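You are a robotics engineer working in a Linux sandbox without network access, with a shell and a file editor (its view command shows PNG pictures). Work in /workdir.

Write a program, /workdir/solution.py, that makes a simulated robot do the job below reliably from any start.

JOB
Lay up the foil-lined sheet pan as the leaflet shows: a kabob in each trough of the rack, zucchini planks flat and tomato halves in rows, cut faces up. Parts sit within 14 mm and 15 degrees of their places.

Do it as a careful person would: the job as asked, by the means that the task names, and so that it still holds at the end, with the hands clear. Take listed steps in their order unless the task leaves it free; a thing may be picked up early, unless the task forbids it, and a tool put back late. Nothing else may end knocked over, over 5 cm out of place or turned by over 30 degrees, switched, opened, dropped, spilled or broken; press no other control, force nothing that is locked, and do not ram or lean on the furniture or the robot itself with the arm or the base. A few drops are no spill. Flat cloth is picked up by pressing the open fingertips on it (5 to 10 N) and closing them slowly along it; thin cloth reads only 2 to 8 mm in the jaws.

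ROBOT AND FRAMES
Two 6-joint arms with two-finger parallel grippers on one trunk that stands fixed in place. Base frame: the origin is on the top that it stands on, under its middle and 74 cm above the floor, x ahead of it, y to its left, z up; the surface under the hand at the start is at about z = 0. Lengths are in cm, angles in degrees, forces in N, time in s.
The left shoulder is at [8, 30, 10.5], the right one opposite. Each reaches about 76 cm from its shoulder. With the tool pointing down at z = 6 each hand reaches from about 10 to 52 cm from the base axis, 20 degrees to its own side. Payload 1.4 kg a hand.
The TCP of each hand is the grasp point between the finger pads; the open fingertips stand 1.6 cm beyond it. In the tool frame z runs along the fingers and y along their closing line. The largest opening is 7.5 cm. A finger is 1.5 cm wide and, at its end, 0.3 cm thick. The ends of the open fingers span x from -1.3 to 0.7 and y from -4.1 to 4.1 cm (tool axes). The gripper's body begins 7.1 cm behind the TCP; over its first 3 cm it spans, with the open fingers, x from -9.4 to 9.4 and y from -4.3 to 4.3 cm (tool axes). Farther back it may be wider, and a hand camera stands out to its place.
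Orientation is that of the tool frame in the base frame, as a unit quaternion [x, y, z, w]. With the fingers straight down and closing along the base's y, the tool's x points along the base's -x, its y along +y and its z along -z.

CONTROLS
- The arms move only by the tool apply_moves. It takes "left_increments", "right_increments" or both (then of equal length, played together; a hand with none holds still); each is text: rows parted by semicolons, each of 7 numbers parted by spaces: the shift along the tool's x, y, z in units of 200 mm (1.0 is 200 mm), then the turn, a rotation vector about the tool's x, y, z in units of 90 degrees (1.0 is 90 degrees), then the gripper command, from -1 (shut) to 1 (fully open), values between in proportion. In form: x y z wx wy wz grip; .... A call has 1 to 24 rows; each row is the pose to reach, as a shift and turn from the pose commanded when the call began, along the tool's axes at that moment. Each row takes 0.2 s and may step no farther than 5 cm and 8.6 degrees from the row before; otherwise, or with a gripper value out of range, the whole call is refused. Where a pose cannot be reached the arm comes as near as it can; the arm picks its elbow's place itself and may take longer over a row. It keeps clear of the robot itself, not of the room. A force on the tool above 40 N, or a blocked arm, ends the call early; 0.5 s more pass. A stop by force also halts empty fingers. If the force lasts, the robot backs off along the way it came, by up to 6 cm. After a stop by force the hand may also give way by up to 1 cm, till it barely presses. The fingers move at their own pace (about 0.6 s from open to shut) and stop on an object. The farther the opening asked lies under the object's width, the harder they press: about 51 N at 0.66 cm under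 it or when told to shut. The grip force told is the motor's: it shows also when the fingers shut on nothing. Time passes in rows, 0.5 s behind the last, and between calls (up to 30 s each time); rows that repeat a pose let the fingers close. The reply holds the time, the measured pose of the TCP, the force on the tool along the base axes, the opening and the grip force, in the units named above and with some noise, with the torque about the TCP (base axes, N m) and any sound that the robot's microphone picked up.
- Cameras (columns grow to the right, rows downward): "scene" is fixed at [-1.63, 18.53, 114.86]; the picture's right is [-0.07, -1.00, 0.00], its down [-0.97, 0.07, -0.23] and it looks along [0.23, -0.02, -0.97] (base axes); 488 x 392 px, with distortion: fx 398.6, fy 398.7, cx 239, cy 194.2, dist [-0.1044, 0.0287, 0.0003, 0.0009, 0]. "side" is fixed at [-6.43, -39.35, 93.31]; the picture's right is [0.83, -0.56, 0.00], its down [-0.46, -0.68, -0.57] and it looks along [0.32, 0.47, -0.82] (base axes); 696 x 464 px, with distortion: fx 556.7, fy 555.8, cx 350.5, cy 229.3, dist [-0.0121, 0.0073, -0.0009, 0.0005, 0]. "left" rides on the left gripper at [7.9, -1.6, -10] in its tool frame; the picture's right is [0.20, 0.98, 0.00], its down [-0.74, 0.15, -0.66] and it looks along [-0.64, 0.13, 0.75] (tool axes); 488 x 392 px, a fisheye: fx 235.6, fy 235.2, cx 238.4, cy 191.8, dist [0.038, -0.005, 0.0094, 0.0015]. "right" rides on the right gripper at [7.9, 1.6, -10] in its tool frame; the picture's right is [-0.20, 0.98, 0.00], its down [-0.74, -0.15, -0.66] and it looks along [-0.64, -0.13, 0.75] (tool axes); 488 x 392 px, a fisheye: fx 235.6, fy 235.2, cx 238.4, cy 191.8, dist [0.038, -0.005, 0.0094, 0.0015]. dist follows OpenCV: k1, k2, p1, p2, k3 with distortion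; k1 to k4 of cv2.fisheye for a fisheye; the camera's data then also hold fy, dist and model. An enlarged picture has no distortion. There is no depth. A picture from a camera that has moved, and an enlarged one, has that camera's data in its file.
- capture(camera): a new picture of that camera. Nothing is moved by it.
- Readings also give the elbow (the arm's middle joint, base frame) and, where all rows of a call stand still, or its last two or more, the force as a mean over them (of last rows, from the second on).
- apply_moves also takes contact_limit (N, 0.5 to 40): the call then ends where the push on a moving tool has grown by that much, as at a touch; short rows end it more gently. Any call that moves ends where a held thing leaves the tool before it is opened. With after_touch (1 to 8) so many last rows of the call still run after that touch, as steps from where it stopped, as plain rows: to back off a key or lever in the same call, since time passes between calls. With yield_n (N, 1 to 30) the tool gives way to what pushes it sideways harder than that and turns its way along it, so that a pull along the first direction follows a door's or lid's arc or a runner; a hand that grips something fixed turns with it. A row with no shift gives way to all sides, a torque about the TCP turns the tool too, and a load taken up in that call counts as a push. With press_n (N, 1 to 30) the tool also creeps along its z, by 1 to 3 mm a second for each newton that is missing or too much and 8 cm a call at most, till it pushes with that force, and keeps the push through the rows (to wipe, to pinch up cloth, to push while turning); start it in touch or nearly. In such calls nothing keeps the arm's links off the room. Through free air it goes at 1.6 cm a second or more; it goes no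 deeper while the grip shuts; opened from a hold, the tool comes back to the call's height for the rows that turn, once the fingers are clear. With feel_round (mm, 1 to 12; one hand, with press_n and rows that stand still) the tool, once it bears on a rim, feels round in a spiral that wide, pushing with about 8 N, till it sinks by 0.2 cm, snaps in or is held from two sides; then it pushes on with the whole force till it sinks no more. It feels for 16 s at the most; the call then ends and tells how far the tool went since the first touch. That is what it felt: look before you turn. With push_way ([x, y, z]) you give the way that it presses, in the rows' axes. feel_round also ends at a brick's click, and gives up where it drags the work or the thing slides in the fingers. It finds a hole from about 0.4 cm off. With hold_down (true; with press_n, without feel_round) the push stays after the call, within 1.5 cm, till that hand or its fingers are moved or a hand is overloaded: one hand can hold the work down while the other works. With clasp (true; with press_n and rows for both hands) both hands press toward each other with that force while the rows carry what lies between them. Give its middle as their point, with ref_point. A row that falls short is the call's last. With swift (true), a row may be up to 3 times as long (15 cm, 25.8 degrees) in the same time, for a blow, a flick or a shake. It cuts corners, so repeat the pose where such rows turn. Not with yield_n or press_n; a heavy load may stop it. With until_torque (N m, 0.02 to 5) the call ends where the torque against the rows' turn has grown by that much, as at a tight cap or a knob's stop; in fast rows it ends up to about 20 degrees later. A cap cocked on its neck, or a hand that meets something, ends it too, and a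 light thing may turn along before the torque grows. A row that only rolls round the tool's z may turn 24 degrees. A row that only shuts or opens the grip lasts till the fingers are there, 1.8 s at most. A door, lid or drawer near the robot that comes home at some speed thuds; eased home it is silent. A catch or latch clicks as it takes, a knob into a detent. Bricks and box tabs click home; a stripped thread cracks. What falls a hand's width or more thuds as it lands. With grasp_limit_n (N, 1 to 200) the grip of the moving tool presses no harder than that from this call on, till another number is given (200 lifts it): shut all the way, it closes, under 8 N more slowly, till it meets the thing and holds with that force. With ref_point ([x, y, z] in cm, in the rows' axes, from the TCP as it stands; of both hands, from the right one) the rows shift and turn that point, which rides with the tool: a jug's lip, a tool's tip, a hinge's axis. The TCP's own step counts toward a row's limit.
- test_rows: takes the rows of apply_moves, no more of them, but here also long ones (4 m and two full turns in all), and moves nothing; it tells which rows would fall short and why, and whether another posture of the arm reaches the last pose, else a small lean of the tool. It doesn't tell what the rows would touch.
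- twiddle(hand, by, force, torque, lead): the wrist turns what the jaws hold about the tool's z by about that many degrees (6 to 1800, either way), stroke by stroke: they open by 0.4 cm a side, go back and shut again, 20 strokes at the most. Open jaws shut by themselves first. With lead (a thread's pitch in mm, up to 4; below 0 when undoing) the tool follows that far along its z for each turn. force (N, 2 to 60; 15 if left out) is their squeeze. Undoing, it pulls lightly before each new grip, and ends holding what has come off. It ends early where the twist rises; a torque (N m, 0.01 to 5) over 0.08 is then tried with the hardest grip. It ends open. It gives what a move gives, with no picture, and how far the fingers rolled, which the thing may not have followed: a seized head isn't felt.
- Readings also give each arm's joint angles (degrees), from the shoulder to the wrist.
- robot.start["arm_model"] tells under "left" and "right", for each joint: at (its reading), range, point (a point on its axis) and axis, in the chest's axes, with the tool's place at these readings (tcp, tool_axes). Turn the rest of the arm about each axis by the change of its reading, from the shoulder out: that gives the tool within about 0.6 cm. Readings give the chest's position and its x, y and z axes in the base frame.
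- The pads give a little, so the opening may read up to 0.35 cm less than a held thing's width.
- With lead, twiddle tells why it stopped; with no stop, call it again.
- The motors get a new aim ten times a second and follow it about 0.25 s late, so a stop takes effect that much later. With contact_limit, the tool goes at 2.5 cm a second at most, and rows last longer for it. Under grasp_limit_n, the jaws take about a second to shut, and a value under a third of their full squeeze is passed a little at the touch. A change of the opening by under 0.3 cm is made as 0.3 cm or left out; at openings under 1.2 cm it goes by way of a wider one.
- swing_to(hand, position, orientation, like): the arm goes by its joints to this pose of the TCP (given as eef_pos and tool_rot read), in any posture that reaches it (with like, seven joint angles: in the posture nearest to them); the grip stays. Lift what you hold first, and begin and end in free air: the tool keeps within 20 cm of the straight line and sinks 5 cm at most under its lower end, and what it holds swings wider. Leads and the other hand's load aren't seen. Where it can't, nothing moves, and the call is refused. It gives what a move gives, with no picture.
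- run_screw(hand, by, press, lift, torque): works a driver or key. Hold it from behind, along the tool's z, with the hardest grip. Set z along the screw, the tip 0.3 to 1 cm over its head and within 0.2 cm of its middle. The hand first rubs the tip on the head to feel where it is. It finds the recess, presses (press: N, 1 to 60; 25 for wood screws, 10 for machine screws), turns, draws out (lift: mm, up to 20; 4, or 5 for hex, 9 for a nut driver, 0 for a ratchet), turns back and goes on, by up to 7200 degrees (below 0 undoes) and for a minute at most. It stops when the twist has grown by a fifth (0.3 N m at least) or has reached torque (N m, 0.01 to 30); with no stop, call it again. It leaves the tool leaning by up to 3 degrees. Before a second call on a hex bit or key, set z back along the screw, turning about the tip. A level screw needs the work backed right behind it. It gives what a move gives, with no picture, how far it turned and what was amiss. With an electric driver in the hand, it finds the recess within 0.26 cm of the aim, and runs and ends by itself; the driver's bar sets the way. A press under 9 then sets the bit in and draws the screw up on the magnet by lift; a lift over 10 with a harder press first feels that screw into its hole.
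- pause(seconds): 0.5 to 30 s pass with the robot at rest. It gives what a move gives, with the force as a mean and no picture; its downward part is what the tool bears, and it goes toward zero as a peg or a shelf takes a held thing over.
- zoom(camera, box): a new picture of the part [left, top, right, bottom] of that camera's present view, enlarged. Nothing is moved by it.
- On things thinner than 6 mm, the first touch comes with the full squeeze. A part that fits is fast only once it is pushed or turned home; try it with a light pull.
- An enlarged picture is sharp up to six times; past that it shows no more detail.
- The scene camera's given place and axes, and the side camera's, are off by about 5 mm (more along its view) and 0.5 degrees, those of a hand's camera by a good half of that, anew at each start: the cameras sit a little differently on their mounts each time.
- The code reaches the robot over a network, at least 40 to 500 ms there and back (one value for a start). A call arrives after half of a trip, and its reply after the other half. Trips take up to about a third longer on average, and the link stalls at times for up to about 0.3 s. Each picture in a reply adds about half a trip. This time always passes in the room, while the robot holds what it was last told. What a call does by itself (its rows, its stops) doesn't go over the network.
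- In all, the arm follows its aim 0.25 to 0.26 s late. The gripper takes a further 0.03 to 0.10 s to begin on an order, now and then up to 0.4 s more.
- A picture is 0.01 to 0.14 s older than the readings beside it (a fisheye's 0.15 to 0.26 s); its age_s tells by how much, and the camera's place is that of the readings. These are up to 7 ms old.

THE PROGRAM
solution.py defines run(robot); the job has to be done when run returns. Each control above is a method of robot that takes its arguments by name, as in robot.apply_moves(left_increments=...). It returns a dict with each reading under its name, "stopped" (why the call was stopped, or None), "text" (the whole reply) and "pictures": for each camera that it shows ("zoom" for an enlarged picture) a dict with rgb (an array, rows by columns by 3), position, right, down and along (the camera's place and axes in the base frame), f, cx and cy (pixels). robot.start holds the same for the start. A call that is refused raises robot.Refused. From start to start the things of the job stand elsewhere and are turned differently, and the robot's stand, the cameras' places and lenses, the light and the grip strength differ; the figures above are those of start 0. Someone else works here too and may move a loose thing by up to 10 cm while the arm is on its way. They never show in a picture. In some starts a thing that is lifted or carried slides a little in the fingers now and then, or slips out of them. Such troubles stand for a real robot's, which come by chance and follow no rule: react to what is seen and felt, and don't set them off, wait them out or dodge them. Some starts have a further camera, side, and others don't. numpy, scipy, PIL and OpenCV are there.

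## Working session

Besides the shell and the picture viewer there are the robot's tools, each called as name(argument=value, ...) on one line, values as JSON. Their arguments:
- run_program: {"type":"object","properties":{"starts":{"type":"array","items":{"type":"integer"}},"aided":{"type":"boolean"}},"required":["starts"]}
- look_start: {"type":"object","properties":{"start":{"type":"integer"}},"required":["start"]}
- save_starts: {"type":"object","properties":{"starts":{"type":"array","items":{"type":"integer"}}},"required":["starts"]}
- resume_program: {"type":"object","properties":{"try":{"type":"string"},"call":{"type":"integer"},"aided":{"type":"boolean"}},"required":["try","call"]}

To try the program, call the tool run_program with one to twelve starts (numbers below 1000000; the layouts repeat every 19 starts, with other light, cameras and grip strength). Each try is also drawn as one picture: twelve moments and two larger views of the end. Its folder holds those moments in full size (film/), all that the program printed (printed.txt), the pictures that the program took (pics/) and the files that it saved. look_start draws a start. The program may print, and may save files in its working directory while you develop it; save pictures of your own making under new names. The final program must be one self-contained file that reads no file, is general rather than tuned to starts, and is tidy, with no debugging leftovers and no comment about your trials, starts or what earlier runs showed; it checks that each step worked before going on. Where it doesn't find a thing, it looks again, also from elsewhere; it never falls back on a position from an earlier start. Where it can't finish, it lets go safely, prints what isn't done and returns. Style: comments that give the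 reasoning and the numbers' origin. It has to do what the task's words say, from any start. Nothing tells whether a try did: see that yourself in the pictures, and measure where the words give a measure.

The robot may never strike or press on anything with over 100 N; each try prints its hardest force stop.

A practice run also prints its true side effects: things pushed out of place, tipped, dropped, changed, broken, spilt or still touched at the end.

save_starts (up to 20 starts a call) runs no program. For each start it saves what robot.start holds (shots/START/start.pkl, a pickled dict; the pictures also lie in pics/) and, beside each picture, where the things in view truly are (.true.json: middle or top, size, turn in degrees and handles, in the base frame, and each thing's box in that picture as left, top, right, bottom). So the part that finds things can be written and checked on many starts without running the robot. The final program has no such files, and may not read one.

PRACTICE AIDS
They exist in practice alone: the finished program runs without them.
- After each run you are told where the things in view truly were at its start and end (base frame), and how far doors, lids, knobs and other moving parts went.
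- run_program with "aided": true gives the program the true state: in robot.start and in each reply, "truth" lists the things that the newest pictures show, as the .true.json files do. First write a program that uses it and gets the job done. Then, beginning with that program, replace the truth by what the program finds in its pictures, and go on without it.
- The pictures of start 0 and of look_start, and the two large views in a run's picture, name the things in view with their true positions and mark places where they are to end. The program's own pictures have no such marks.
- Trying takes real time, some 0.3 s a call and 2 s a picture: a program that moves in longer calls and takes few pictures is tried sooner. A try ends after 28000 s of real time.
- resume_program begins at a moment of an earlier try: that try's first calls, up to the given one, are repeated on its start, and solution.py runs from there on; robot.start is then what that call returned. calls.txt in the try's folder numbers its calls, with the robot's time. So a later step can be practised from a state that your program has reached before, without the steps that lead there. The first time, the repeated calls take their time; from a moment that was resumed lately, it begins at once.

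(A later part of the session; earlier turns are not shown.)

run_program(starts=[55,17,36,74,93,301,302,303], aided=true)

```text
start 55: the program ran to its end; ended at 1282 s after 636 calls; force stops 0; side effects: none; picture: runs/061_start55/film.png
truly, at the start (base frame, cm): foil-lined sheet pan middle [27.8, -2.9, 1.2], turned -4.0 degrees; kabob rack middle [20.1, 28.8, 1.7], turned 0.0 degrees; shaped beef kabob middle [34.4, 36.9, 1.9], turned 2.0 degrees; zucchini plank middle [22.8, -47.6, 0.9], turned -169.0 degrees; shaped beef kabob middle [33.8, 31.5, 1.9], turned -2.0 degrees; zucchini plank middle [26.1, -28.4, 1.3], turned -93.0 degrees; shaped beef kabob middle [25.8, 46.0, 1.5], turned -155.0 degrees; zucchini plank middle [32.7, -29.2, 1.3], turned -88.0 degrees; shaped beef kabob middle [33.9, 20.7, 1.9], turned -2.0 degrees; zucchini plank middle [39.3, -28.4, 1.3], turned -95.0 degrees; tomato half middle [-2.1, -16.3, 1.2], turned -170.0 degrees; tomato half middle [52.8, -31.3, 1.2], turned -137.0 degrees; tomato half middle [40.4, -47.2, 1.2], turned -157.0 degrees; vegetable platter middle [29.4, -33.5, 0.6], turned -90.0 degrees; meat platter middle [26.9, 28.8, 0.6], turned -90.0 degrees; leaflet middle [54.7, 1.7, 13.3], turned -86.0 degrees
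truly, at the end (base frame, cm): foil-lined sheet pan middle [27.8, -2.9, 1.2], turned -4.0 degrees; kabob rack middle [28.7, 5.9, 1.7], turned -95.0 degrees; shaped beef kabob middle [26.3, 6.1, 2.9], turned -95.0 degrees; zucchini plank middle [20.1, -6.1, 1.3], turned -94.0 degrees; shaped beef kabob middle [31.1, 5.8, 2.8], turned -95.0 degrees; zucchini plank middle [30.1, -6.8, 1.3], turned -94.0 degrees; shaped beef kabob middle [21.5, 6.5, 2.8], turned 85.0 degrees; zucchini plank middle [35.0, -7.4, 1.3], turned -94.0 degrees; shaped beef kabob middle [36.0, 5.3, 2.9], turned -95.0 degrees; zucchini plank middle [25.1, -6.5, 1.3], turned 86.0 degrees; tomato half middle [20.6, -14.0, 1.6], turned -85.0 degrees; tomato half middle [33.5, -15.2, 1.6], turned -112.0 degrees; tomato half middle [26.8, -14.8, 1.6], turned 47.0 degrees
The plank needs another try: the held thing left the tool.
The plank needs another try: it slipped out of the fingers.
The pan is laid up as the leaflet shows.

start 17: the program ran to its end; ended at 1255 s after 604 calls; force stops 0; side effects: none; picture: runs/061_start17/film.png
truly, at the start (base frame, cm): foil-lined sheet pan middle [27.8, -2.9, 1.2], turned -4.0 degrees; kabob rack middle [20.1, 28.8, 1.7], turned 0.0 degrees; shaped beef kabob middle [34.4, 36.9, 1.9], turned 2.0 degrees; zucchini plank middle [22.8, -47.6, 0.9], turned -169.0 degrees; shaped beef kabob middle [33.8, 31.5, 1.9], turned -2.0 degrees; zucchini plank middle [26.1, -28.4, 1.3], turned -93.0 degrees; shaped beef kabob middle [25.8, 46.0, 1.5], turned -155.0 degrees; zucchini plank middle [32.7, -29.2, 1.3], turned -88.0 degrees; shaped beef kabob middle [33.9, 20.7, 1.9], turned -2.0 degrees; zucchini plank middle [39.3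, -28.4, 1.3], turned -95.0 degrees; tomato half middle [-2.1, -16.3, 1.2], turned -170.0 degrees; tomato half middle [52.8, -31.3, 1.2], turned -137.0 degrees; tomato half middle [40.4, -47.2, 1.2], turned -157.0 degrees; vegetable platter middle [29.4, -33.5, 0.6], turned -90.0 degrees; meat platter middle [26.9, 28.8, 0.6], turned -90.0 degrees; leaflet middle [54.7, 1.7, 13.3], turned -86.0 degrees
truly, at the end (base frame, cm): foil-lined sheet pan middle [27.8, -3.0, 1.2], turned -5.0 degrees; kabob rack middle [29.0, 5.5, 1.7], turned -95.0 degrees; shaped beef kabob middle [26.5, 5.7, 2.9], turned -95.0 degrees; zucchini plank middle [20.4, -6.1, 1.3], turned -94.0 degrees; shaped beef kabob middle [31.4, 5.4, 2.9], turned -95.0 degrees; zucchini plank middle [35.1, -7.3, 1.3], turned 85.0 degrees; shaped beef kabob middle [21.8, 6.1, 2.9], turned 85.0 degrees; zucchini plank middle [30.1, -6.7, 1.3], turned 88.0 degrees; shaped beef kabob middle [36.1, 5.0, 2.8], turned -95.0 degrees; zucchini plank middle [25.3, -6.3, 1.3], turned -94.0 degrees; tomato half middle [27.0, -15.0, 1.6], turned -61.0 degrees; tomato half middle [33.5, -15.4, 1.6], turned 103.0 degrees; tomato half middle [20.3, -14.3, 1.6], turned 60.0 degrees
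The kabob needs another try: the held thing left the tool.
The plank needs another try: the held thing left the tool.
The plank needs another try: the held thing left the tool.
The plank needs another try: it is not where it was seen.
The plank needs another try: the held thing left the tool.
The pan is laid up as the leaflet shows.

start 36: the program ran to its end; ended at 1384 s after 774 calls; force stops 0; side effects: none; picture: runs/061_start36/film.png
truly, at the start (base frame, cm): foil-lined sheet pan middle [27.8, -2.9, 1.2], turned -4.0 degrees; kabob rack middle [20.1, 28.8, 1.7], turned 0.0 degrees; shaped beef kabob middle [34.4, 36.9, 1.9], turned 2.0 degrees; zucchini plank middle [22.8, -47.6, 0.9], turned -169.0 degrees; shaped beef kabob middle [33.8, 31.5, 1.9], turned -2.0 degrees; zucchini plank middle [26.1, -28.4, 1.3], turned -93.0 degrees; shaped beef kabob middle [25.8, 46.0, 1.5], turned -155.0 degrees; zucchini plank middle [32.7, -29.2, 1.3], turned -88.0 degrees; shaped beef kabob middle [33.9, 20.7, 1.9], turned -2.0 degrees; zucchini plank middle [39.3, -28.4, 1.3], turned -95.0 degrees; tomato half middle [-2.1, -16.3, 1.2], turned -170.0 degrees; tomato half middle [52.8, -31.3, 1.2], turned -137.0 degrees; tomato half middle [40.4, -47.2, 1.2], turned -157.0 degrees; vegetable platter middle [29.4, -33.5, 0.6], turned -90.0 degrees; meat platter middle [26.9, 28.8, 0.6], turned -90.0 degrees; leaflet middle [54.7, 1.7, 13.3], turned -86.0 degrees
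truly, at the end (base frame, cm): foil-lined sheet pan middle [27.8, -2.9, 1.2], turned -4.0 degrees; kabob rack middle [28.6, 5.6, 1.7], turned -94.0 degrees; shaped beef kabob middle [26.2, 5.9, 2.9], turned -94.0 degrees; zucchini plank middle [20.2, -6.0, 1.3], turned -94.0 degrees; shaped beef kabob middle [31.0, 5.4, 2.9], turned 86.0 degrees; zucchini plank middle [29.9, -6.6, 1.3], turned -94.0 degrees; shaped beef kabob middle [21.5, 6.1, 2.9], turned 86.0 degrees; zucchini plank middle [35.1, -7.2, 1.3], turned -94.0 degrees; shaped beef kabob middle [35.9, 5.1, 2.9], turned -94.0 degrees; zucchini plank middle [25.3, -6.3, 1.3], turned -94.0 degrees; tomato half middle [26.8, -14.8, 1.6], turned -158.0 degrees; tomato half middle [33.5, -15.2, 1.6], turned 103.0 degrees; tomato half middle [20.3, -14.2, 1.6], turned 60.0 degrees
The plank needs another try: the held thing left the tool.
The plank needs another try: the held thing left the tool.
The pan is laid up as the leaflet shows.

start 74: the program ran to its end; ended at 957 s after 473 calls; force stops 0; side effects: none; picture: runs/061_start74/film.png
truly, at the start (base frame, cm): foil-lined sheet pan middle [27.8, -2.9, 1.2], turned -4.0 degrees; kabob rack middle [20.1, 28.8, 1.7], turned 0.0 degrees; shaped beef kabob middle [34.4, 36.9, 1.9], turned 2.0 degrees; zucchini plank middle [22.8, -47.6, 0.9], turned -169.0 degrees; shaped beef kabob middle [33.8, 31.5, 1.9], turned -2.0 degrees; zucchini plank middle [26.1, -28.4, 1.3], turned -93.0 degrees; shaped beef kabob middle [25.8, 46.0, 1.5], turned -155.0 degrees; zucchini plank middle [32.7, -29.2, 1.3], turned -88.0 degrees; shaped beef kabob middle [33.9, 20.7, 1.9], turned -2.0 degrees; zucchini plank middle [39.3, -28.4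, 1.3], turned -95.0 degrees; tomato half middle [-2.1, -16.3, 1.2], turned -170.0 degrees; tomato half middle [52.8, -31.3, 1.2], turned -137.0 degrees; tomato half middle [40.4, -47.2, 1.2], turned -157.0 degrees; vegetable platter middle [29.4, -33.5, 0.6], turned -90.0 degrees; meat platter middle [26.9, 28.8, 0.6], turned -90.0 degrees; leaflet middle [54.7, 1.7, 13.3], turned -86.0 degrees
truly, at the end (base frame, cm): foil-lined sheet pan middle [27.8, -2.9, 1.2], turned -4.0 degrees; kabob rack middle [28.8, 5.6, 1.7], turned -95.0 degrees; shaped beef kabob middle [26.3, 5.7, 2.9], turned -95.0 degrees; zucchini plank middle [20.3, -6.1, 1.3], turned -94.0 degrees; shaped beef kabob middle [31.2, 5.3, 2.8], turned -95.0 degrees; zucchini plank middle [30.2, -6.7, 1.3], turned -94.0 degrees; shaped beef kabob middle [21.6, 6.4, 2.8], turned 85.0 degrees; zucchini plank middle [35.1, -7.3, 1.3], turned -94.0 degrees; shaped beef kabob middle [36.0, 4.9, 2.9], turned -95.0 degrees; zucchini plank middle [25.2, -6.5, 1.3], turned -94.0 degrees; tomato half middle [27.1, -14.8, 1.6], turned 82.0 degrees; tomato half middle [33.6, -15.3, 1.6], turned -29.0 degrees; tomato half middle [20.4, -14.1, 1.6], turned 154.0 degrees
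The plank needs another try: the held thing left the tool.
The pan is laid up as the leaflet shows.

start 93: the program ran to its end; ended at 1509 s after 800 calls; force stops 0; side effects: none; picture: runs/061_start93/film.png
truly, at the start (base frame, cm): foil-lined sheet pan middle [27.8, -2.9, 1.2], turned -4.0 degrees; kabob rack middle [20.1, 28.8, 1.7], turned 0.0 degrees; shaped beef kabob middle [34.4, 36.9, 1.9], turned 2.0 degrees; zucchini plank middle [22.8, -47.6, 0.9], turned -169.0 degrees; shaped beef kabob middle [33.8, 31.5, 1.9], turned -2.0 degrees; zucchini plank middle [26.1, -28.4, 1.3], turned -93.0 degrees; shaped beef kabob middle [25.8, 46.0, 1.5], turned -155.0 degrees; zucchini plank middle [32.7, -29.2, 1.3], turned -88.0 degrees; shaped beef kabob middle [33.9, 20.7, 1.9], turned -2.0 degrees; zucchini plank middle [39.3, -28.4, 1.3], turned -95.0 degrees; tomato half middle [-2.1, -16.3, 1.2], turned -170.0 degrees; tomato half middle [52.8, -31.3, 1.2], turned -137.0 degrees; tomato half middle [40.4, -47.2, 1.2], turned -157.0 degrees; vegetable platter middle [29.4, -33.5, 0.6], turned -90.0 degrees; meat platter middle [26.9, 28.8, 0.6], turned -90.0 degrees; leaflet middle [54.7, 1.7, 13.3], turned -86.0 degrees
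truly, at the end (base frame, cm): foil-lined sheet pan middle [27.8, -2.9, 1.2], turned -4.0 degrees; kabob rack middle [28.7, 5.3, 1.7], turned -95.0 degrees; shaped beef kabob middle [26.3, 5.5, 2.9], turned -95.0 degrees; zucchini plank middle [20.2, -5.7, 1.3], turned -94.0 degrees; shaped beef kabob middle [31.0, 5.0, 2.8], turned -95.0 degrees; zucchini plank middle [30.1, -6.7, 1.3], turned -93.0 degrees; shaped beef kabob middle [21.6, 5.8, 2.9], turned 85.0 degrees; zucchini plank middle [25.2, -6.3, 1.3], turned -94.0 degrees; shaped beef kabob middle [35.9, 4.7, 2.9], turned -95.0 degrees; zucchini plank middle [35.1, -7.1, 1.3], turned -94.0 degrees; tomato half middle [27.0, -14.7, 1.6], turned -134.0 degrees; tomato half middle [20.2, -14.0, 1.6], turned -16.0 degrees; tomato half middle [33.2, -14.9, 1.6], turned 72.0 degrees
The plank needs another try: it slipped out of the fingers.
The pan is laid up as the leaflet shows.

start 301: the program ran to its end; ended at 902 s after 449 calls; force stops 0; side effects: none; picture: runs/061_start301/film.png
truly, at the start (base frame, cm): foil-lined sheet pan middle [38.4, 6.4, 1.2], turned -3.0 degrees; kabob rack middle [30.3, 37.9, 1.7], turned 2.0 degrees; shaped beef kabob middle [34.0, 58.0, 1.5], turned 136.0 degrees; zucchini plank middle [13.0, -7.2, 0.9], turned -83.0 degrees; shaped beef kabob middle [44.8, 43.7, 1.9], turned 137.0 degrees; zucchini plank middle [32.7, -18.8, 1.3], turned 21.0 degrees; shaped beef kabob middle [58.7, 38.8, 1.5], turned -89.0 degrees; zucchini plank middle [42.7, -19.2, 1.3], turned -88.0 degrees; shaped beef kabob middle [44.3, 30.4, 1.9], turned 0.0 degrees; zucchini plank middle [49.3, -18.4, 1.3], turned -95.0 degrees; tomato half middle [29.7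, -29.7, 1.6], turned 172.0 degrees; tomato half middle [39.4, -29.5, 1.6], turned -40.0 degrees; tomato half middle [67.7, -19.5, 1.2], turned 57.0 degrees; vegetable platter middle [39.4, -23.5, 0.6], turned -90.0 degrees; meat platter middle [37.1, 38.2, 0.6], turned -88.0 degrees; checked tea towel middle [35.6, -54.0, 1.8], its own corners [[32.6, -46.0, 0.1], [26.8, -51.8, 1.8], [42.5, -64.5, 0.1], [49.5, -49.7, 0.1]], 33% lying open
truly, at the end (base frame, cm): foil-lined sheet pan middle [38.4, 6.4, 1.2], turned -3.0 degrees; kabob rack middle [38.8, 14.9, 1.7], turned 87.0 degrees; shaped beef kabob middle [36.4, 15.0, 2.9], turned -93.0 degrees; zucchini plank middle [31.1, 2.9, 1.3], turned -93.0 degrees; shaped beef kabob middle [41.2, 14.7, 2.9], turned -93.0 degrees; zucchini plank middle [35.8, 2.7, 1.3], turned 88.0 degrees; shaped beef kabob middle [31.7, 15.4, 2.9], turned 87.0 degrees; zucchini plank middle [45.9, 2.2, 1.3], turned -93.0 degrees; shaped beef kabob middle [45.9, 14.5, 2.9], turned 88.0 degrees; zucchini plank middle [41.1, 2.6, 1.3], turned -92.0 degrees; tomato half middle [38.0, -5.6, 1.6], turned -176.0 degrees; tomato half middle [44.5, -5.7, 1.6], turned 80.0 degrees; tomato half middle [31.8, -5.1, 1.6], turned 80.0 degrees
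The pan is laid up as the leaflet shows.

start 302: the program ran to its end; ended at 895 s after 439 calls; force stops 0; side effects: none; picture: runs/061_start302/film.png
truly, at the start (base frame, cm): foil-lined sheet pan middle [27.8, -2.9, 1.2], turned -4.0 degrees; kabob rack middle [20.1, 28.8, 1.7], turned 0.0 degrees; shaped beef kabob middle [34.4, 36.9, 1.9], turned 2.0 degrees; zucchini plank middle [22.8, -47.6, 0.9], turned -169.0 degrees; shaped beef kabob middle [33.8, 31.5, 1.9], turned -2.0 degrees; zucchini plank middle [26.1, -28.4, 1.3], turned -93.0 degrees; shaped beef kabob middle [25.8, 46.0, 1.5], turned -155.0 degrees; zucchini plank middle [32.7, -29.2, 1.3], turned -88.0 degrees; shaped beef kabob middle [33.9, 20.7, 1.9], turned -2.0 degrees; zucchini plank middle [39.3, -28.4, 1.3], turned -95.0 degrees; tomato half middle [-2.1, -16.3, 1.2], turned -170.0 degrees; tomato half middle [52.8, -31.3, 1.2], turned -137.0 degrees; tomato half middle [40.4, -47.2, 1.2], turned -157.0 degrees; vegetable platter middle [29.4, -33.5, 0.6], turned -90.0 degrees; meat platter middle [26.9, 28.8, 0.6], turned -90.0 degrees; leaflet middle [54.7, 1.7, 13.3], turned -86.0 degrees
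truly, at the end (base frame, cm): foil-lined sheet pan middle [27.8, -2.9, 1.2], turned -4.0 degrees; kabob rack middle [28.6, 5.6, 1.7], turned -94.0 degrees; shaped beef kabob middle [26.1, 5.7, 2.9], turned -94.0 degrees; zucchini plank middle [20.6, -6.0, 1.3], turned -94.0 degrees; shaped beef kabob middle [31.0, 5.4, 2.9], turned -94.0 degrees; zucchini plank middle [30.1, -6.7, 1.3], turned -94.0 degrees; shaped beef kabob middle [21.4, 6.2, 2.8], turned 86.0 degrees; zucchini plank middle [35.1, -7.3, 1.3], turned -95.0 degrees; shaped beef kabob middle [35.8, 5.0, 2.9], turned -94.0 degrees; zucchini plank middle [25.2, -6.4, 1.3], turned -94.0 degrees; tomato half middle [27.0, -14.6, 1.6], turned 22.0 degrees; tomato half middle [33.3, -15.4, 1.6], turned -4.0 degrees; tomato half middle [20.1, -14.4, 1.6], turned 155.0 degrees
The pan is laid up as the leaflet shows.

start 303: the program ran to its end; ended at 755 s after 434 calls; force stops 0; side effects: none; picture: runs/061_start303/film.png
truly, at the start (base frame, cm): foil-lined sheet pan middle [32.4, 18.0, 1.2], turned 0.0 degrees; kabob rack middle [26.5, 48.2, 1.7], turned 2.0 degrees; shaped beef kabob middle [31.1, 64.4, 1.5], turned -9.0 degrees; zucchini plank middle [21.9, -9.2, 1.3], turned -82.0 degrees; shaped beef kabob middle [40.1, 51.3, 1.9], turned 0.0 degrees; zucchini plank middle [28.4, -7.9, 1.3], turned -89.0 degrees; shaped beef kabob middle [40.9, 46.0, 1.9], turned 4.0 degrees; zucchini plank middle [35.1, -8.1, 1.3], turned -84.0 degrees; shaped beef kabob middle [40.7, 70.9, 1.5], turned 104.0 degrees; zucchini plank middle [41.6, -6.8, 1.3], turned -91.0 degrees; tomato half middle [24.1, -19.3, 1.6], turned -86.0 degrees; tomato half middle [32.9, -20.6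, 1.6], turned -14.0 degrees; tomato half middle [29.3, -27.8, 1.2], turned -93.0 degrees; checked tea towel middle [30.6, -44.0, 1.8], its own corners [[27.6, -36.0, 0.1], [21.8, -41.8, 1.8], [37.5, -54.5, 0.1], [44.5, -39.7, 0.1]], 33% lying open; vegetable platter middle [32.1, -12.7, 0.6], turned -86.0 degrees; meat platter middle [33.3, 48.4, 0.6], turned -88.0 degrees
truly, at the end (base frame, cm): foil-lined sheet pan middle [32.4, 18.0, 1.2], turned 0.0 degrees; kabob rack middle [32.5, 26.6, 1.7], turned 90.0 degrees; shaped beef kabob middle [30.2, 26.5, 2.9], turned 90.0 degrees; zucchini plank middle [30.1, 14.3, 1.3], turned -90.0 degrees; shaped beef kabob middle [34.9, 26.5, 2.8], turned 90.0 degrees; zucchini plank middle [40.1, 14.0, 1.3], turned -90.0 degrees; shaped beef kabob middle [39.7, 26.4, 2.8], turned 90.0 degrees; zucchini plank middle [35.1, 14.1, 1.3], turned -90.0 degrees; shaped beef kabob middle [25.3, 26.6, 2.9], turned 90.0 degrees; zucchini plank middle [25.5, 14.4, 1.3], turned -89.0 degrees; tomato half middle [32.5, 6.2, 1.6], turned -85.0 degrees; tomato half middle [39.0, 6.1, 1.6], turned -147.0 degrees; tomato half middle [26.2, 6.1, 1.6], turned -165.0 degrees
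The pan is laid up as the leaflet shows.
```

```bash
cd /workdir; cat st.sh; ./st.sh runs/061_*; for s in 55 17 36 74 93; do echo == $s; grep -E "MOVE|STOPPED|SEARCH|doubtful|sound" runs/061_start$s/log.txt | cut -c1-200 | awk '/MOVE (rack)/{next}1' | sed 's/  */ /g'; done
```

```text
#!/bin/bash
# short status of runs
python3 ev.py "$@"
for r in "$@"; do echo "== $r calls $(tail -1 $r/log.txt | awk '{print $2" t "$1}') doubtful $(grep -c doubtful $r/log.txt) stopped $(grep -c STOPPED $r/log.txt) reach $(grep -c 'out of reach' $r/log.txt) sound $(grep -c 'TEXT.*sound' $r/log.txt)"; grep -v '^The pan is laid' $r/printed.txt | cut -c1-200 | head -8; done
061_start17 r1 0.46 (+0.5 +0.1) 0° k4 0.51 (+0.4 +0.1) 0° p4 0.50 (+0.2 +0.1) 3° t3 0.30 (+0.2 -0.1) 0° | moves 18 search 0 tilted [4, 4, 1, 30]
061_start301 r1 0.05 (-0.0 +0.0) 0° k4 0.14 (-0.0 +0.0) 1° p4 0.58 (+0.3 -0.1) 1° t3 0.54 (+0.3 -0.0) 0° | moves 12 search 0 tilted [3, 1, 7, 7]
061_start302 r1 0.21 (+0.2 +0.0) 0° k4 0.29 (+0.2 +0.0) 0° p4 0.50 (+0.2 -0.0) 1° t3 0.38 (-0.2 -0.1) 0° | moves 12 search 0 tilted [6, 1, 3]
061_start303 r1 0.14 (+0.1 +0.1) 0° k4 0.18 (+0.1 +0.0) 0° p4 0.65 (+0.3 -0.1) 1° t3 0.33 (+0.2 -0.0) 0° | moves 12 search 0 tilted [4, 1]
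061_start36 r1 0.21 (+0.2 +0.0) 0° k4 0.37 (+0.3 +0.1) 0° p4 0.45 (+0.1 +0.0) 0° t3 0.19 (-0.1 -0.0) 0° | moves 26 search 0 tilted [2, 118, 1, 2]
061_start55 r1 0.44 (+0.3 +0.3) 1° k4 0.52 (+0.3 +0.4) 1° p4 0.48 (+0.0 -0.2) 0° t3 0.30 (-0.0 +0.1) 0° | moves 20 search 1 tilted [1, 6]
061_start74 r1 0.41 (+0.4 +0.0) 1° k4 0.51 (+0.4 +0.0) 1° p4 0.50 (+0.2 -0.1) 0° t3 0.18 (+0.1 -0.0) 0° | moves 13 search 0 tilted [4, 1, 5]
061_start93 r1 0.42 (+0.3 -0.3) 1° k4 0.53 (+0.3 -0.3) 1° p4 0.43 (+0.1 +0.1) 1° t3 0.40 (-0.2 +0.2) 0° | moves 25 search 2 tilted [1, 6, 4]
== runs/061_start17 calls 604 t 1250 doubtful 1 stopped 4 reach 0 sound 0
The kabob needs another try: the held thing left the tool.
The plank needs another try: the held thing left the tool.
The plank needs another try: the held thing left the tool.
The plank needs another try: it is not where it was seen.
The plank needs another try: the held thing left the tool.
== runs/061_start301 calls 449 t 898 doubtful 0 stopped 0 reach 0 sound 0
== runs/061_start302 calls 439 t 890 doubtful 0 stopped 0 reach 0 sound 0
== runs/061_start303 calls 434 t 753 doubtful 0 stopped 0 reach 0 sound 0
== runs/061_start36 calls 774 t 1382 doubtful 9 stopped 2 reach 0 sound 0
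The plank needs another try: the held thing left the tool.
The plank needs another try: the held thing left the tool.
== runs/061_start55 calls 636 t 1278 doubtful 4 stopped 2 reach 0 sound 0
The plank needs another try: the held thing left the tool.
The plank needs another try: it slipped out of the fingers.
== runs/061_start74 calls 473 t 953 doubtful 1 stopped 1 reach 0 sound 0
The plank needs another try: the held thing left the tool.
== runs/061_start93 calls 800 t 1507 doubtful 5 stopped 0 reach 0 sound 0
The plank needs another try: it slipped out of the fingers.
== 55
 156 75 MOVE kabob [33.2 20. 1.95] -1.16 -> [35.34 4.88 2.9 ] left [0. 0. 0. 0. 0.9] lean -8.0 skew 0 5.1 0.51 0.0
 221 108 MOVE kabob [33.03 30.54 1.95] -1.47 -> [30.64 5.32 2.9 ] left [0. 0. 0. 0. 0.9] lean 0.0 skew 0 4.3 0.24 0.0
 283 140 MOVE kabob [33.6 35.76 1.95] 4.16 -> [25.93 5.63 2.9 ] left [0. 0. 0. 0. 0.9] lean 8.0 skew 0 5.1 0.51 0.0
 344 172 MOVE kabob [25.09 44.49 1.55] 25.91 -> [21.22 5.95 2.9 ] left [0. 0. 0. 0. 0.9] lean 0.0 skew 0 5.1 0.0 0.0
 405 205 MOVE plank [ 32.47 -28.84 1.3 ] 91.65 -> [34.68 -7.32 1.3 ] right [0. 0. 0. 0. 1.] lean 0.0 skew 0 5.7 0.0 0.0
 476 240 MOVE plank [ 25.98 -28.13 1.3 ] 87.44 -> [29.75 -6.98 1.3 ] right [0. 0. 0. 0. 1.] lean 0.0 skew 0 5.7 0.0 0.6
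 518 252 STOPPED stopped in row 19 (right hand): the held thing left the tool; the commanded pose is now the measured one width: 3.1 | right_gripper_force: 0.0 | right_joint angles: [46.9, 23.4, 0.0
 540 270 MOVE plank [29.08 -8.9 1.3 ] 86.26 -> [29.74 -7.01 1.3 ] left [0. 0. 0. 0. 1.] lean 0.0 skew 0 4.3 0.73 0.6
 611 304 MOVE plank [ 38.97 -28.02 1.3 ] 85.63 -> [24.81 -6.6 1.3 ] right [0. 0. 0. 0. 1.] lean 0.0 skew 0 4.9 0.24 0.42
 685 338 MOVE plank [ 22.93 -46.97 0.9 ] 11.84 -> [19.88 -6.33 1.3 ] right [10. 7. 0. 0. 0.5] lean 7.0 skew -18 6.67 2.69 1.47
 733 364 MOVE plank [ 22.94 -46.94 0.9 ] 4.1 -> [ 24.83 -48.58 0.9 ] right None lean 0.0 skew 0 3.0 0 0
 775 383 MOVE plank [ 23.19 -47.04 0.9 ] 3.46 -> [ 25.06 -48.7 0.9 ] right None lean 0.0 skew 0 3.0 0 0
 819 402 MOVE plank [ 23.46 -47.12 0.9 ] 2.98 -> [ 25.32 -48.8 0.9 ] right None lean 0.0 skew 0 3.0 0 0
 860 421 MOVE plank [ 23.74 -47.18 0.9 ] 2.6 -> [ 25.59 -48.87 0.9 ] right None lean 0.0 skew 0 3.0 0 0
 901 440 MOVE plank [ 23.93 -47.31 0.9 ] 1.86 -> [ 25.75 -49.02 0.9 ] right None lean 0.0 skew 0 3.0 0 0
 942 459 MOVE plank [ 24.24 -47.42 0.9 ] 1.38 -> [ 26.05 -49.15 0.9 ] right None lean 0.0 skew 0 3.0 0 0
 977 478 MOVE plank [ 24.55 -47.52 0.9 ] 0.83 -> [19.89 -6.29 1.3 ] right [-10. 0. 0. 0. 1.] lean 0.0 skew 0 4.3 1.72 0.11
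1035 509 MOVE tomato [ 52.27 -30.74 1.15] 0.13 -> [ 33.16 -15.41 1.55] right [-10. 0. 0. 0. 1.2] lean 0.0 skew 0 6.6 0.11 0.11
1062 520 STOPPED stopped in row 1 (right hand): the held thing left the tool; the commanded pose is now the measured one width: 4.52 | right_gripper_force: 3.2 | right_joint angles: [-9.8, 46.7, 0.0
1091 544 MOVE tomato [ 40.23 -46.49 1.15] -0.03 -> [ 26.68 -14.96 1.55] right [0. 0. 0. 0. 1.2] lean 0.0 skew 0 6.6 0.0 0.0
1154 577 SEARCH tomato
1196 593 doubtful [ -1.8 -16.46 1.15] [0. 0. 0. 0. 1.2] [-168. -0. 0.] False 2.21 True True
1196 595 doubtful [ -1.8 -16.46 1.15] [0. 0. 0. 0. 1.2] [48. -0. 0.] False 2.21 True True
1196 597 doubtful [ -1.8 -16.46 1.15] [0. 0. 0. 0. 1.2] [-0. -0. 0.] False 2.24 True True
1196 599 doubtful [ -1.8 -16.46 1.15] [0. 0. 0. 0. 1.2] [-132. -0. 0.] False 2.29 True True
1196 600 MOVE tomato [ -1.8 -16.46 1.15] 0.02 -> [ 20.18 -14.44 1.55] left [10. 0. 0. 0. 1.2] lean 0.0 skew 0 6.6 0.11 0.11
== 17
 161 75 MOVE kabob [34.1 18.97 1.95] -1.89 -> [36.15 3.21 2.9 ] left [0. 0. 0. 0. 0.9] lean -8.0 skew 0 5.1 0.6 0.0
 197 87 STOPPED stopped in row 6 (left hand): the held thing left the tool; the commanded pose is now the measured one dth: 7.51 | right_gripper_force: 0.2 | right_joint angles: [-142.2, 1.4, 0.0, 
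 214 102 MOVE kabob [34.04 17.79 1.95] -2.73 -> [36.17 3.23 2.9 ] left [0. 0. 0. 0. 0.9] lean 0.0 skew 0 5.1 1.25 0.0
 285 137 MOVE kabob [34.02 29.74 1.95] -1.93 -> [31.45 3.63 2.9 ] left [0. 0. 0. 0. 0.9] lean 0.0 skew 0 4.3 0.24 0.0
 357 175 MOVE kabob [34.56 35.11 1.95] 1.86 -> [26.78 4.05 2.9 ] left [0. 0. 0. 0. 0.9] lean 8.0 skew 0 5.1 0.54 0.0
 422 209 MOVE kabob [25.93 43.99 1.55] 23.05 -> [22.1 4.46 2.9 ] left [0. 0. 0. 0. 0.9] lean 0.0 skew 0 5.1 0.0 0.0
 489 244 MOVE plank [ 32.96 -30.94 1.3 ] 91.7 -> [35.29 -8.94 1.3 ] right [0. 0. 0. 0. 1.] lean 0.0 skew 0 5.7 0.0 0.0
 529 254 STOPPED stopped in row 6 (right hand): the held thing left the tool; the commanded pose is now the measured one width: 3.0 | right_gripper_force: 0.1 | right_joint angles: [9.6, 4.4, 0.0, 1
 547 269 MOVE plank [ 33.08 -31.15 1.3 ] 91.64 -> [35.3 -8.92 1.3 ] right [0. 0. 0. 0. 1.] lean 0.0 skew 0 5.7 0.0 0.0
 590 282 STOPPED stopped in row 24 (right hand): the held thing left the tool; the commanded pose is now the measured one idth: 3.0 | right_gripper_force: 0.6 | right_joint angles: [11.7, 19.9, 0.0,
 608 299 MOVE plank [ 36.4 -23.22 2.9 ] 160.44 -> [35.32 -8.92 1.3 ] right [0. 0. 0. 0. 1.] lean 0.0 skew 0 5.7 0.0 0.0
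 649 318 MOVE plank [ 26.38 -30.1 1.32] 87.15 -> [35.32 -8.92 1.3 ] right [0. 0. 0. 0. 1.] lean 0.0 skew 0 5.7 0.01 0.0
 723 350 MOVE plank [ 36.37 -23.21 2.9 ] 160.55 -> [30.41 -8.51 1.3 ] right [10. 0. 0. 0. 1.] lean 0.0 skew 0 5.7 1.29 0.11
 792 382 MOVE plank [ 39.61 -30.18 1.3 ] 85.28 -> [25.45 -8.2 1.3 ] right [-10. 0. 0. 0. 1.] lean 0.0 skew 0 4.3 0.85 0.11
 864 416 MOVE plank [ 23.08 -49.46 0.9 ] 10.47 -> [20.55 -7.79 1.3 ] right [10. 7. 0. 0. 0.5] lean 7.0 skew -18 6.67 2.38 1.47
 898 427 STOPPED stopped in row 4 (right hand): the held thing left the tool; the commanded pose is now the measured one dth: 3.0 | right_gripper_force: 0.0 | right_joint angles: [-47.1, 3.4, 0.0, 1
 913 442 MOVE plank [ 23.41 -49.34 0.9 ] -5.65 -> [ 24.99 -51.27 0.9 ] right None lean 0.0 skew 0 3.0 0 0
 956 462 MOVE plank [ 24.27 -50.13 0.9 ] 170.46 -> [20.54 -7.81 1.3 ] right [-10. 0. 0. 0. 1.] lean 0.0 skew 0 4.3 1.82 0.11
1017 494 MOVE tomato [ 53.12 -33.1 1.15] 0.05 -> [ 33.74 -17.04 1.55] right [-10. 0. 0. 0. 1.2] lean 0.0 skew 0 6.6 0.11 0.11
1101 534 doubtful [ -2.03 -17.87 1.15] [0. 0. 0. 0. 1.2] [144. -0. 0.] True 2.93 True True
1101 535 MOVE tomato [ -2.03 -17.87 1.15] 0.07 -> [ 27.26 -16.51 1.55] right [0. 0. 0. 0. 1.2] lean 0.0 skew 0 6.6 0.0 0.0
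1185 571 MOVE tomato [ 40.73 -49.02 1.26] -0.32 -> [ 20.77 -16. 1.55] right [0. 0. 0. 0. 1.2] lean 0.0 skew 0 6.6 0.0 0.0
== 36
 144 75 MOVE kabob [32.75 21.18 1.95] -1.82 -> [34.69 5.68 2.9 ] left [0. 0. 0. 0. 0.9] lean 0.0 skew 0 3.7 1.68 0.0
 203 109 MOVE kabob [31.34 25.71 1.95] -4.19 -> [29.99 5.99 2.9 ] left [0. 0. 0. 0. 0.9] lean 0.0 skew 0 5.1 0.0 0.0
 262 143 MOVE kabob [33.23 37.28 1.95] 1.92 -> [25.29 6.27 2.9 ] left [0. 0. 0. 0. 0.9] lean 8.0 skew 0 5.1 0.6 0.0
 320 177 MOVE kabob [24.61 46.18 1.55] 23.14 -> [20.55 6.62 2.9 ] left [0. 0. 0. 0. 0.9] lean 0.0 skew 0 5.1 0.0 0.0
 375 211 MOVE plank [ 31.76 -28.38 1.3 ] 91.74 -> [33.98 -6.5 1.3 ] right [0. 0. 0. 0. 1.] lean 0.0 skew 0 5.7 0.0 0.0
 435 247 MOVE plank [ 25.27 -27.64 1.3 ] 87.46 -> [29.06 -6.12 1.3 ] right [0. 0. 0. 0. 1.] lean 0.0 skew 0 5.7 0.0 0.0
 490 279 MOVE plank [ 38.32 -27.51 1.3 ] 85.64 -> [24.15 -5.75 1.3 ] right [-10. 0. 0. 0. 1.] lean 0.0 skew 0 4.9 0.35 0.71
 547 313 MOVE plank [ 22.08 -46.69 1.14] 10.92 -> [19.22 -5.38 1.3 ] right [0. 7. 0. 0. 0.75] lean 7.0 skew 0 5.7 1.43 0.98
 572 324 STOPPED stopped in row 3 (right hand): the held thing left the tool; the commanded pose is now the measured one h: 3.06 | right_gripper_force: 0.0 | right_joint angles: [-40.2, 9.4, 0.0, 11
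 586 339 MOVE plank [ 22.09 -46.72 0.9 ] 9.29 -> [ 24.12 -48.18 0.9 ] right None lean 0.0 skew 0 3.0 0 0
 625 359 MOVE plank [ 22.13 -46.76 0.9 ] 8.92 -> [ 24.15 -48.23 0.9 ] right None lean 0.0 skew 0 3.0 0 0
 668 381 MOVE plank [ 22.23 -46.84 0.9 ] 8.75 -> [ 24.25 -48.32 0.9 ] right None lean 0.0 skew 0 3.0 0 0
 708 403 MOVE plank [ 22.58 -46.85 0.9 ] 8.36 -> [ 24.59 -48.34 0.9 ] right None lean 0.0 skew 0 3.0 0 0
 747 423 MOVE plank [ 22.7 -46.91 0.9 ] 7.87 -> [ 24.7 -48.42 0.9 ] right None lean 0.0 skew 0 3.0 0 0
 787 444 MOVE plank [ 22.83 -46.93 0.9 ] 7.78 -> [ 24.82 -48.45 0.9 ] right None lean 0.0 skew 0 3.0 0 0
 827 464 MOVE plank [ 22.99 -47.01 0.9 ] 7.59 -> [ 24.97 -48.53 0.9 ] right None lean 0.0 skew 0 3.0 0 0
 865 483 MOVE plank [ 23.1 -47.08 0.9 ] 7.16 -> [ 25.08 -48.61 0.9 ] right None lean 0.0 skew 0 3.0 0 0
 902 502 MOVE plank [ 23.36 -47.11 0.9 ] 6.65 -> [ 25.32 -48.66 0.9 ] right None lean 0.0 skew 0 3.0 0 0
 941 522 MOVE plank [ 23.69 -47.08 0.9 ] 4.98 -> [ 25.61 -48.69 0.9 ] right None lean 0.0 skew 0 3.0 0 0
 980 542 MOVE plank [ 24.09 -47.15 0.9 ] 4.97 -> [19.22 -5.38 1.3 ] right [10. 7. 0. 0. 0.5] lean 7.0 skew -18 6.67 2.92 1.47
1012 555 STOPPED stopped in row 4 (right hand): the held thing left the tool; the commanded pose is now the measured one dth: 2.93 | right_gripper_force: 0.2 | right_joint angles: [-45.1, 6.2, 0.0, 
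1025 570 MOVE plank [ 24.46 -47.44 0.9 ] 168.09 -> [ 25.83 -49.53 0.9 ] right None lean 0.0 skew 0 3.0 0 0
1059 591 MOVE plank [ 24.54 -47.54 0.9 ] 167.73 -> [ 25.89 -49.65 0.9 ] right None lean 0.0 skew 0 3.0 0 0
1092 611 MOVE plank [ 24.76 -47.67 0.9 ] 167.2 -> [19.22 -5.38 1.3 ] right [0. 0. 0. 0. 1.] lean 0.0 skew 0 4.3 1.79 0.0
1145 643 MOVE tomato [ 51.68 -30.37 1.15] 0.09 -> [ 32.47 -14.56 1.55] right [0. 0. 0. 0. 1.2] lean 0.0 skew 0 6.6 0.0 0.0
1220 685 doubtful [ -2.9 -15.72 1.15] [0. 0. 0. 0. 1.2] [180. -0. 0.] False 2.89 True True
1220 687 doubtful [ -2.9 -15.72 1.15] [0. 0. 0. 0. 1.2] [36. -0. 0.] False 2.89 True True
1220 689 doubtful [ -2.9 -15.72 1.15] [0. 0. 0. 0. 1.2] [-132. -0. 0.] False 2.93 True True
1220 690 doubtful [ -2.9 -15.72 1.15] [0. 0. 0. 0. 1.2] [132. -0. 0.] False 2.97 True False
1220 690 doubtful [ -2.9 -15.72 1.15] [-10. 0. 0. 0. 1.2] [132. -10. 0.] False 3.12 False False
1220 692 doubtful [ -2.9 -15.72 1.15] [10. 0. 0. 0. 1.2] [84. 10. 0.] False 3.13 True True
1220 694 doubtful [ -2.9 -15.72 1.15] [0. 0. 0. 0. 1.2] [-0. -0. 0.] False 3.0 True True
1220 696 doubtful [ -2.9 -15.72 1.15] [-10. 0. 0. 0. 1.2] [ 12. -10. 0.] False 3.18 True True
1220 698 doubtful [ -2.9 -15.72 1.15] [10. 0. 0. 0. 1.2] [-108. 10. 0.] True 3.36 True True
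1220 699 MOVE tomato [ -2.9 -15.72 1.15] -0.02 -> [ 25.98 -14.1 1.55] left [10. 0. 0. 0. 1.2] lean 0.0 skew 0 6.6 0.36 0.11
1323 739 MOVE tomato [ 39.43 -46.14 1.26] -0.07 -> [ 19.5 -13.6 1.55] right [0. 0. 0. 0. 1.2] lean 0.0 skew 0 6.6 0.0 0.0
== 74
 95 42 doubtful [20.39 29.51 1.7 ] [-10. 0. 0. 2.36 1. ] [ 0.5 -10. 0. ] False 2.7 True True
 164 79 MOVE kabob [34.15 21.53 1.95] -1.43 -> [36.07 5.7 2.9 ] left [0. 0. 0. 0. 0.9] lean -8.0 skew 0 5.1 0.51 0.0
 231 112 MOVE kabob [33.98 32.36 1.95] -1.08 -> [31.37 6.15 2.9 ] left [0. 0. 0. 0. 0.9] lean 0.0 skew 0 4.3 0.24 0.0
 298 147 MOVE kabob [34.56 37.75 1.95] 2.62 -> [26.66 6.56 2.9 ] left [0. 0. 0. 0. 0.9] lean 8.0 skew 0 5.1 0.6 0.0
 362 180 MOVE kabob [25.93 46.65 1.55] 26.27 -> [21.95 7.08 2.9 ] left [0. 0. 0. 0. 0.9] lean 0.0 skew 0 5.1 0.0 0.0
 426 214 MOVE plank [ 33.01 -28.19 1.3 ] 91.52 -> [35.38 -6.38 1.3 ] right [0. 0. 0. 0. 1.] lean 0.0 skew 0 5.7 0.0 0.0
 495 246 MOVE plank [ 26.42 -27.43 1.3 ] 86.92 -> [30.47 -5.99 1.3 ] right [0. 0. 0. 0. 1.] lean 0.0 skew 0 5.7 0.0 0.0
 565 278 MOVE plank [ 39.56 -27.36 1.3 ] 85.15 -> [25.54 -5.62 1.3 ] right [0. 0. 0. 0. 1.] lean 0.0 skew 0 4.9 0.66 0.42
 637 312 MOVE plank [ 23.18 -46.51 0.9 ] 10.62 -> [20.62 -5.23 1.3 ] right [10. -7. 0. 0. 0.5] lean -7.0 skew 18 6.67 2.64 1.47
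 669 322 STOPPED stopped in row 3 (right hand): the held thing left the tool; the commanded pose is now the measured one dth: 3.07 | right_gripper_force: 0.0 | right_joint angles: [-48.0, 5.1, 0.0, 
 681 336 MOVE plank [ 22.86 -47.16 0.9 ] 16.53 -> [20.62 -5.24 1.3 ] right [-10. 0. 0. 0. 1.] lean 0.0 skew 0 4.3 0.93 0.51
 742 368 MOVE tomato [ 52.99 -30.26 1.15] -0.25 -> [ 33.85 -14.43 1.55] right [-10. 0. 0. 0. 1.2] lean 0.0 skew 0 6.6 0.11 0.11
 808 403 MOVE tomato [ -1.59 -15.46 1.15] 0.05 -> [ 27.37 -13.94 1.55] right [0. 0. 0. 0. 1.2] lean 0.0 skew 0 6.6 0.0 0.0
 886 437 MOVE tomato [ 40.66 -46.13 1.15] -0.16 -> [ 20.89 -13.43 1.55] right [0. 0. 0. 0. 1.2] lean 0.0 skew 0 6.6 0.0 0.0
== 93
 146 75 MOVE kabob [33.85 20.49 1.95] -1.74 -> [35.74 4.47 2.9 ] left [0. 0. 0. 0. 0.9] lean -8.0 skew 0 5.1 0.6 0.0
 213 113 MOVE kabob [33.81 31.31 1.95] -1.54 -> [31.02 4.85 2.9 ] left [0. 0. 0. 0. 0.9] lean 0.0 skew 0 5.1 0.0 0.0
 273 147 MOVE kabob [34.35 36.73 1.95] 1.91 -> [26.33 5.18 2.9 ] left [0. 0. 0. 0. 0.9] lean 8.0 skew 0 5.1 0.6 0.0
 330 179 MOVE kabob [25.7 45.65 1.55] 23.29 -> [21.64 5.54 2.9 ] left [0. 0. 0. 0. 0.9] lean 0.0 skew 0 5.1 0.0 0.0
 387 212 MOVE plank [ 39.36 -28.65 1.31] 85.96 -> [34.92 -7.35 1.3 ] right [0. 0. 0. 0. 1.] lean 0.0 skew 0 5.7 0.0 0.0
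 445 245 MOVE plank [ 26.12 -28.71 1.3 ] 87.37 -> [30. -6.97 1.3 ] right [0. 0. 0. 0. 1.] lean 0.0 skew 0 5.7 0.0 0.0
 503 278 MOVE plank [ 32.71 -29.5 1.3 ] 91.3 -> [25.08 -6.58 1.3 ] right [0. 0. 0. 0. 1.] lean 0.0 skew 0 5.7 0.0 0.42
 563 314 MOVE plank [ 22.9 -47.67 1.14] 11.07 -> [20.16 -6.2 1.3 ] right [0. 7. 0. 0. 0.75] lean 7.0 skew 0 5.7 1.43 0.98
 607 342 MOVE plank [ 22.84 -47.7 0.9 ] 4.7 -> [ 24.75 -49.32 0.9 ] right None lean 0.0 skew 0 3.0 0 0
 641 361 MOVE plank [ 23.03 -47.73 0.9 ] 3.97 -> [ 24.91 -49.37 0.9 ] right None lean 0.0 skew 0 3.0 0 0
 679 381 MOVE plank [ 23.18 -47.79 0.9 ] 3.25 -> [ 25.04 -49.45 0.9 ] right None lean 0.0 skew 0 3.0 0 0
 715 401 MOVE plank [ 23.31 -47.83 0.9 ] 2.15 -> [ 25.14 -49.53 0.9 ] right None lean 0.0 skew 0 3.0 0 0
 753 420 MOVE plank [ 23.46 -47.86 0.9 ] 1.31 -> [ 25.27 -49.59 0.9 ] right None lean 0.0 skew 0 3.0 0 0
 793 440 MOVE plank [ 23.67 -47.93 0.9 ] 0.69 -> [ 25.46 -49.68 0.9 ] right None lean 0.0 skew 0 3.0 0 0
 833 460 MOVE plank [ 23.92 -48. 0.9 ] 0.37 -> [ 25.7 -49.76 0.9 ] right None lean 0.0 skew 0 3.0 0 0
 872 479 MOVE plank [ 24.03 -48.06 0.9 ] -0.03 -> [ 25.8 -49.83 0.9 ] right None lean 0.0 skew 0 3.0 0 0
 909 498 MOVE plank [ 24.17 -48.12 0.9 ] -0.55 -> [ 25.92 -49.91 0.9 ] right None lean 0.0 skew 0 3.0 0 0
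 948 517 MOVE plank [ 24.46 -48.19 0.9 ] -1.1 -> [ 26.19 -49.99 0.9 ] right None lean 0.0 skew 0 3.0 0 0
 987 537 MOVE plank [ 24.6 -48.29 0.9 ] -1.47 -> [ 26.32 -50.1 0.9 ] right None lean 0.0 skew 0 3.0 0 0
1026 557 MOVE plank [ 24.7 -48.34 0.9 ] -1.88 -> [ 26.41 -50.16 0.9 ] right None lean 0.0 skew 0 3.0 0 0
1066 578 MOVE plank [ 24.95 -48.5 0.9 ] -2.66 -> [20.17 -6.2 1.3 ] right [0. 0. 0. 0. 1.] lean 0.0 skew 0 4.3 2.34 0.0
1121 610 MOVE tomato [ 40.53 -47.48 1.26] -0.18 -> [ 33.39 -15.4 1.55] right [0. 0. 0. 0. 1.2] lean 0.0 skew 0 6.6 0.0 0.0
1188 645 SEARCH tomato
1249 672 doubtful [ -2.06 -16.75 1.15] [0. 0. 0. 0. 1.2] [-168. -0. 0.] False 2.9 True True
1249 674 doubtful [ -2.06 -16.75 1.15] [0. 0. 0. 0. 1.2] [48. -0. 0.] False 2.9 True True
1249 676 doubtful [ -2.06 -16.75 1.15] [0. 0. 0. 0. 1.2] [-0. -0. 0.] False 2.94 True True
1249 678 doubtful [ -2.06 -16.75 1.15] [0. 0. 0. 0. 1.2] [-132. -0. 0.] False 2.99 True True
1249 678 doubtful [ -2.06 -16.75 1.15] [-10. 0. 0. 0. 1.2] [132. -10. 0.] False 3.12 False False
1249 679 MOVE tomato [ -2.06 -16.75 1.15] 0.09 -> [ 26.89 -14.9 1.55] left [10. 0. 0. 0. 1.2] lean 0.0 skew 0 6.6 0.11 0.11
1328 717 SEARCH tomato
1454 766 MOVE tomato [ 52.6 -31.13 1.15] -0.1 -> [ 20.43 -14.4 1.55] right [-10. 0. 0. 0. 1.2] lean 0.0 skew 0 6.6 0.11 0.11
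```

```bash
cd /workdir; awk '$2>=338 && $2<=402' runs/061_start55/log.txt | grep -v "survey\|rack" | cut -c1-170; echo; grep "MOVE plank" runs/061_start302/log.txt runs/045_start17/log.txt| cut -c1-200; grep -l "None lean" runs/*/log.txt; ls runs/061_start55 | sed -n '/^34/p;/^36/p;/^37/p'
```

```text
 685 338 MOVE plank [ 22.93 -46.97   0.9 ] 11.84 -> [19.88 -6.33  1.3 ] right [10.   7.   0.   0.   0.5] lean 7.0 skew -18 6.67 2.69 1.47
 707 342   locate right m [-0.1  -0.15  0.1   0.13  0.46 -0.28] score 39.31 sd 0.23
 707 342   seen plank [ 22.87 -46.95   1.01] m [-0.06  0.01  0.11 -0.33  0.06 -0.81] support 0.8
 710 344   at [0.13 0.1  0.04] F [0.3, -0.4, 1.0]
 711 345   at [ 0.01 -0.03 -0.03] F [-0.7, -0.3, 0.0]
 715 346 shut 3.08 1.3
 723 352 opened 3.76
 733 364 MOVE plank [ 22.94 -46.94   0.9 ] 4.1 -> [ 24.83 -48.58   0.9 ] right None lean 0.0 skew 0 3.0 0 0
 754 367   locate right m [ 0.09 -0.05 -0.03  0.02  0.52 -0.35] score 50.49 sd 0.21
 754 367   seen plank [ 22.98 -46.81   0.99] m [ 0.04  0.13  0.09 -0.47  0.01  0.97] support 0.84
 757 369   at [-0.06 -0.01 -0.09] F [-0.1, -0.9, 1.2]
 761 370   at [-0.02  0.   -0.35] F [0.5, -0.3, 4.3]
 766 371   at [ 0.01  0.02 -0.24] F [-1.2, 1.2, 2.4]
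 767 372 opened 3.65
 775 383 MOVE plank [ 23.19 -47.04   0.9 ] 3.46 -> [ 25.06 -48.7    0.9 ] right None lean 0.0 skew 0 3.0 0 0
 796 386   locate right m [ 0.11 -0.01 -0.02  0.02  0.39 -0.31] score 54.44 sd 0.2
 796 386   seen plank [ 23.23 -46.93   0.99] m [ 0.03  0.11  0.09 -0.46  0.06  0.67] support 0.83
 800 388   at [ 0.05 -0.07  0.12] F [0.6, -0.1, 1.0]
 804 389   at [ 0.07 -0.01 -0.33] F [-1.2, 0.8, 3.8]
 808 390   at [ 0.04  0.04 -0.28] F [-2.1, 0.3, 4.6]
 810 391 opened 3.7
 819 402 MOVE plank [ 23.46 -47.12   0.9 ] 2.98 -> [ 25.32 -48.8    0.9 ] right None lean 0.0 skew 0 3.0 0 0

runs/061_start302/log.txt: 425 209 MOVE plank [ 32.9  -29.01   1.3 ] 91.61 -> [35.09 -7.06  1.3 ] right [0. 0. 0. 0. 1.] lean 0.0 skew 0 5.7 0.0 0.0
runs/061_start302/log.txt: 490 242 MOVE plank [ 26.31 -28.25   1.3 ] 87.07 -> [30.17 -6.69  1.3 ] right [0. 0. 0. 0. 1.] lean 0.0 skew 0 5.7 0.0 0.0
runs/061_start302/log.txt: 552 274 MOVE plank [ 39.46 -28.16   1.3 ] 84.94 -> [25.24 -6.29  1.3 ] right [0. 0. 0. 0. 1.] lean 0.0 skew 0 4.9 0.56 0.42
runs/061_start302/log.txt: 616 306 MOVE plank [ 23.04 -47.15   1.14] 11.21 -> [20.33 -5.92  1.3 ] right [0.   7.   0.   0.   0.75] lean 7.0 skew 0 5.7 1.43 0.98
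runs/045_start17/log.txt: 405 220 MOVE plank [ 32.96 -30.98   1.3 ] 91.99 -> [35.31 -8.94  1.3 ] right [0. 0. 0. 0. 1.] lean 0.0 skew 0 5.7 0.0 0.0
runs/045_start17/log.txt: 464 252 MOVE plank [ 22.89 -36.34   1.3 ] 88.14 -> [30.39 -8.52  1.3 ] right [0. 0. 0. 0. 1.] lean 0.0 skew 0 5.7 0.0 0.42
runs/045_start17/log.txt: 530 285 MOVE plank [ 39.61 -30.18   1.3 ] 86.38 -> [25.47 -8.13  1.3 ] right [-10.   0.   0.   0.   1.] lean 0.0 skew 0 4.3 0.85 0.11
runs/045_start17/log.txt: 591 315 MOVE plank [ 23.33 -49.56   0.9 ] 11.81 -> [20.55 -7.72  1.3 ] right [10.  -7.   0.   0.   0.5] lean -7.0 skew 18 6.67 2.75 1.47
runs/045_start17/log.txt: 630 338 MOVE plank [ 23.28 -49.9    0.9 ] 11.75 -> [20.55 -7.74  1.3 ] right [0.   0.   0.   0.   0.75] lean 0.0 skew 0 4.3 1.65 0.5
runs/054_start70/log.txt
runs/056_start243/log.txt
runs/056_start256/log.txt
runs/058_start55/log.txt
runs/061_start17/log.txt
runs/061_start36/log.txt
runs/061_start55/log.txt
runs/061_start93/log.txt
342_loc.jpg
342_seen.jpg
363_survey.jpg
367_loc.jpg
367_seen.jpg
```

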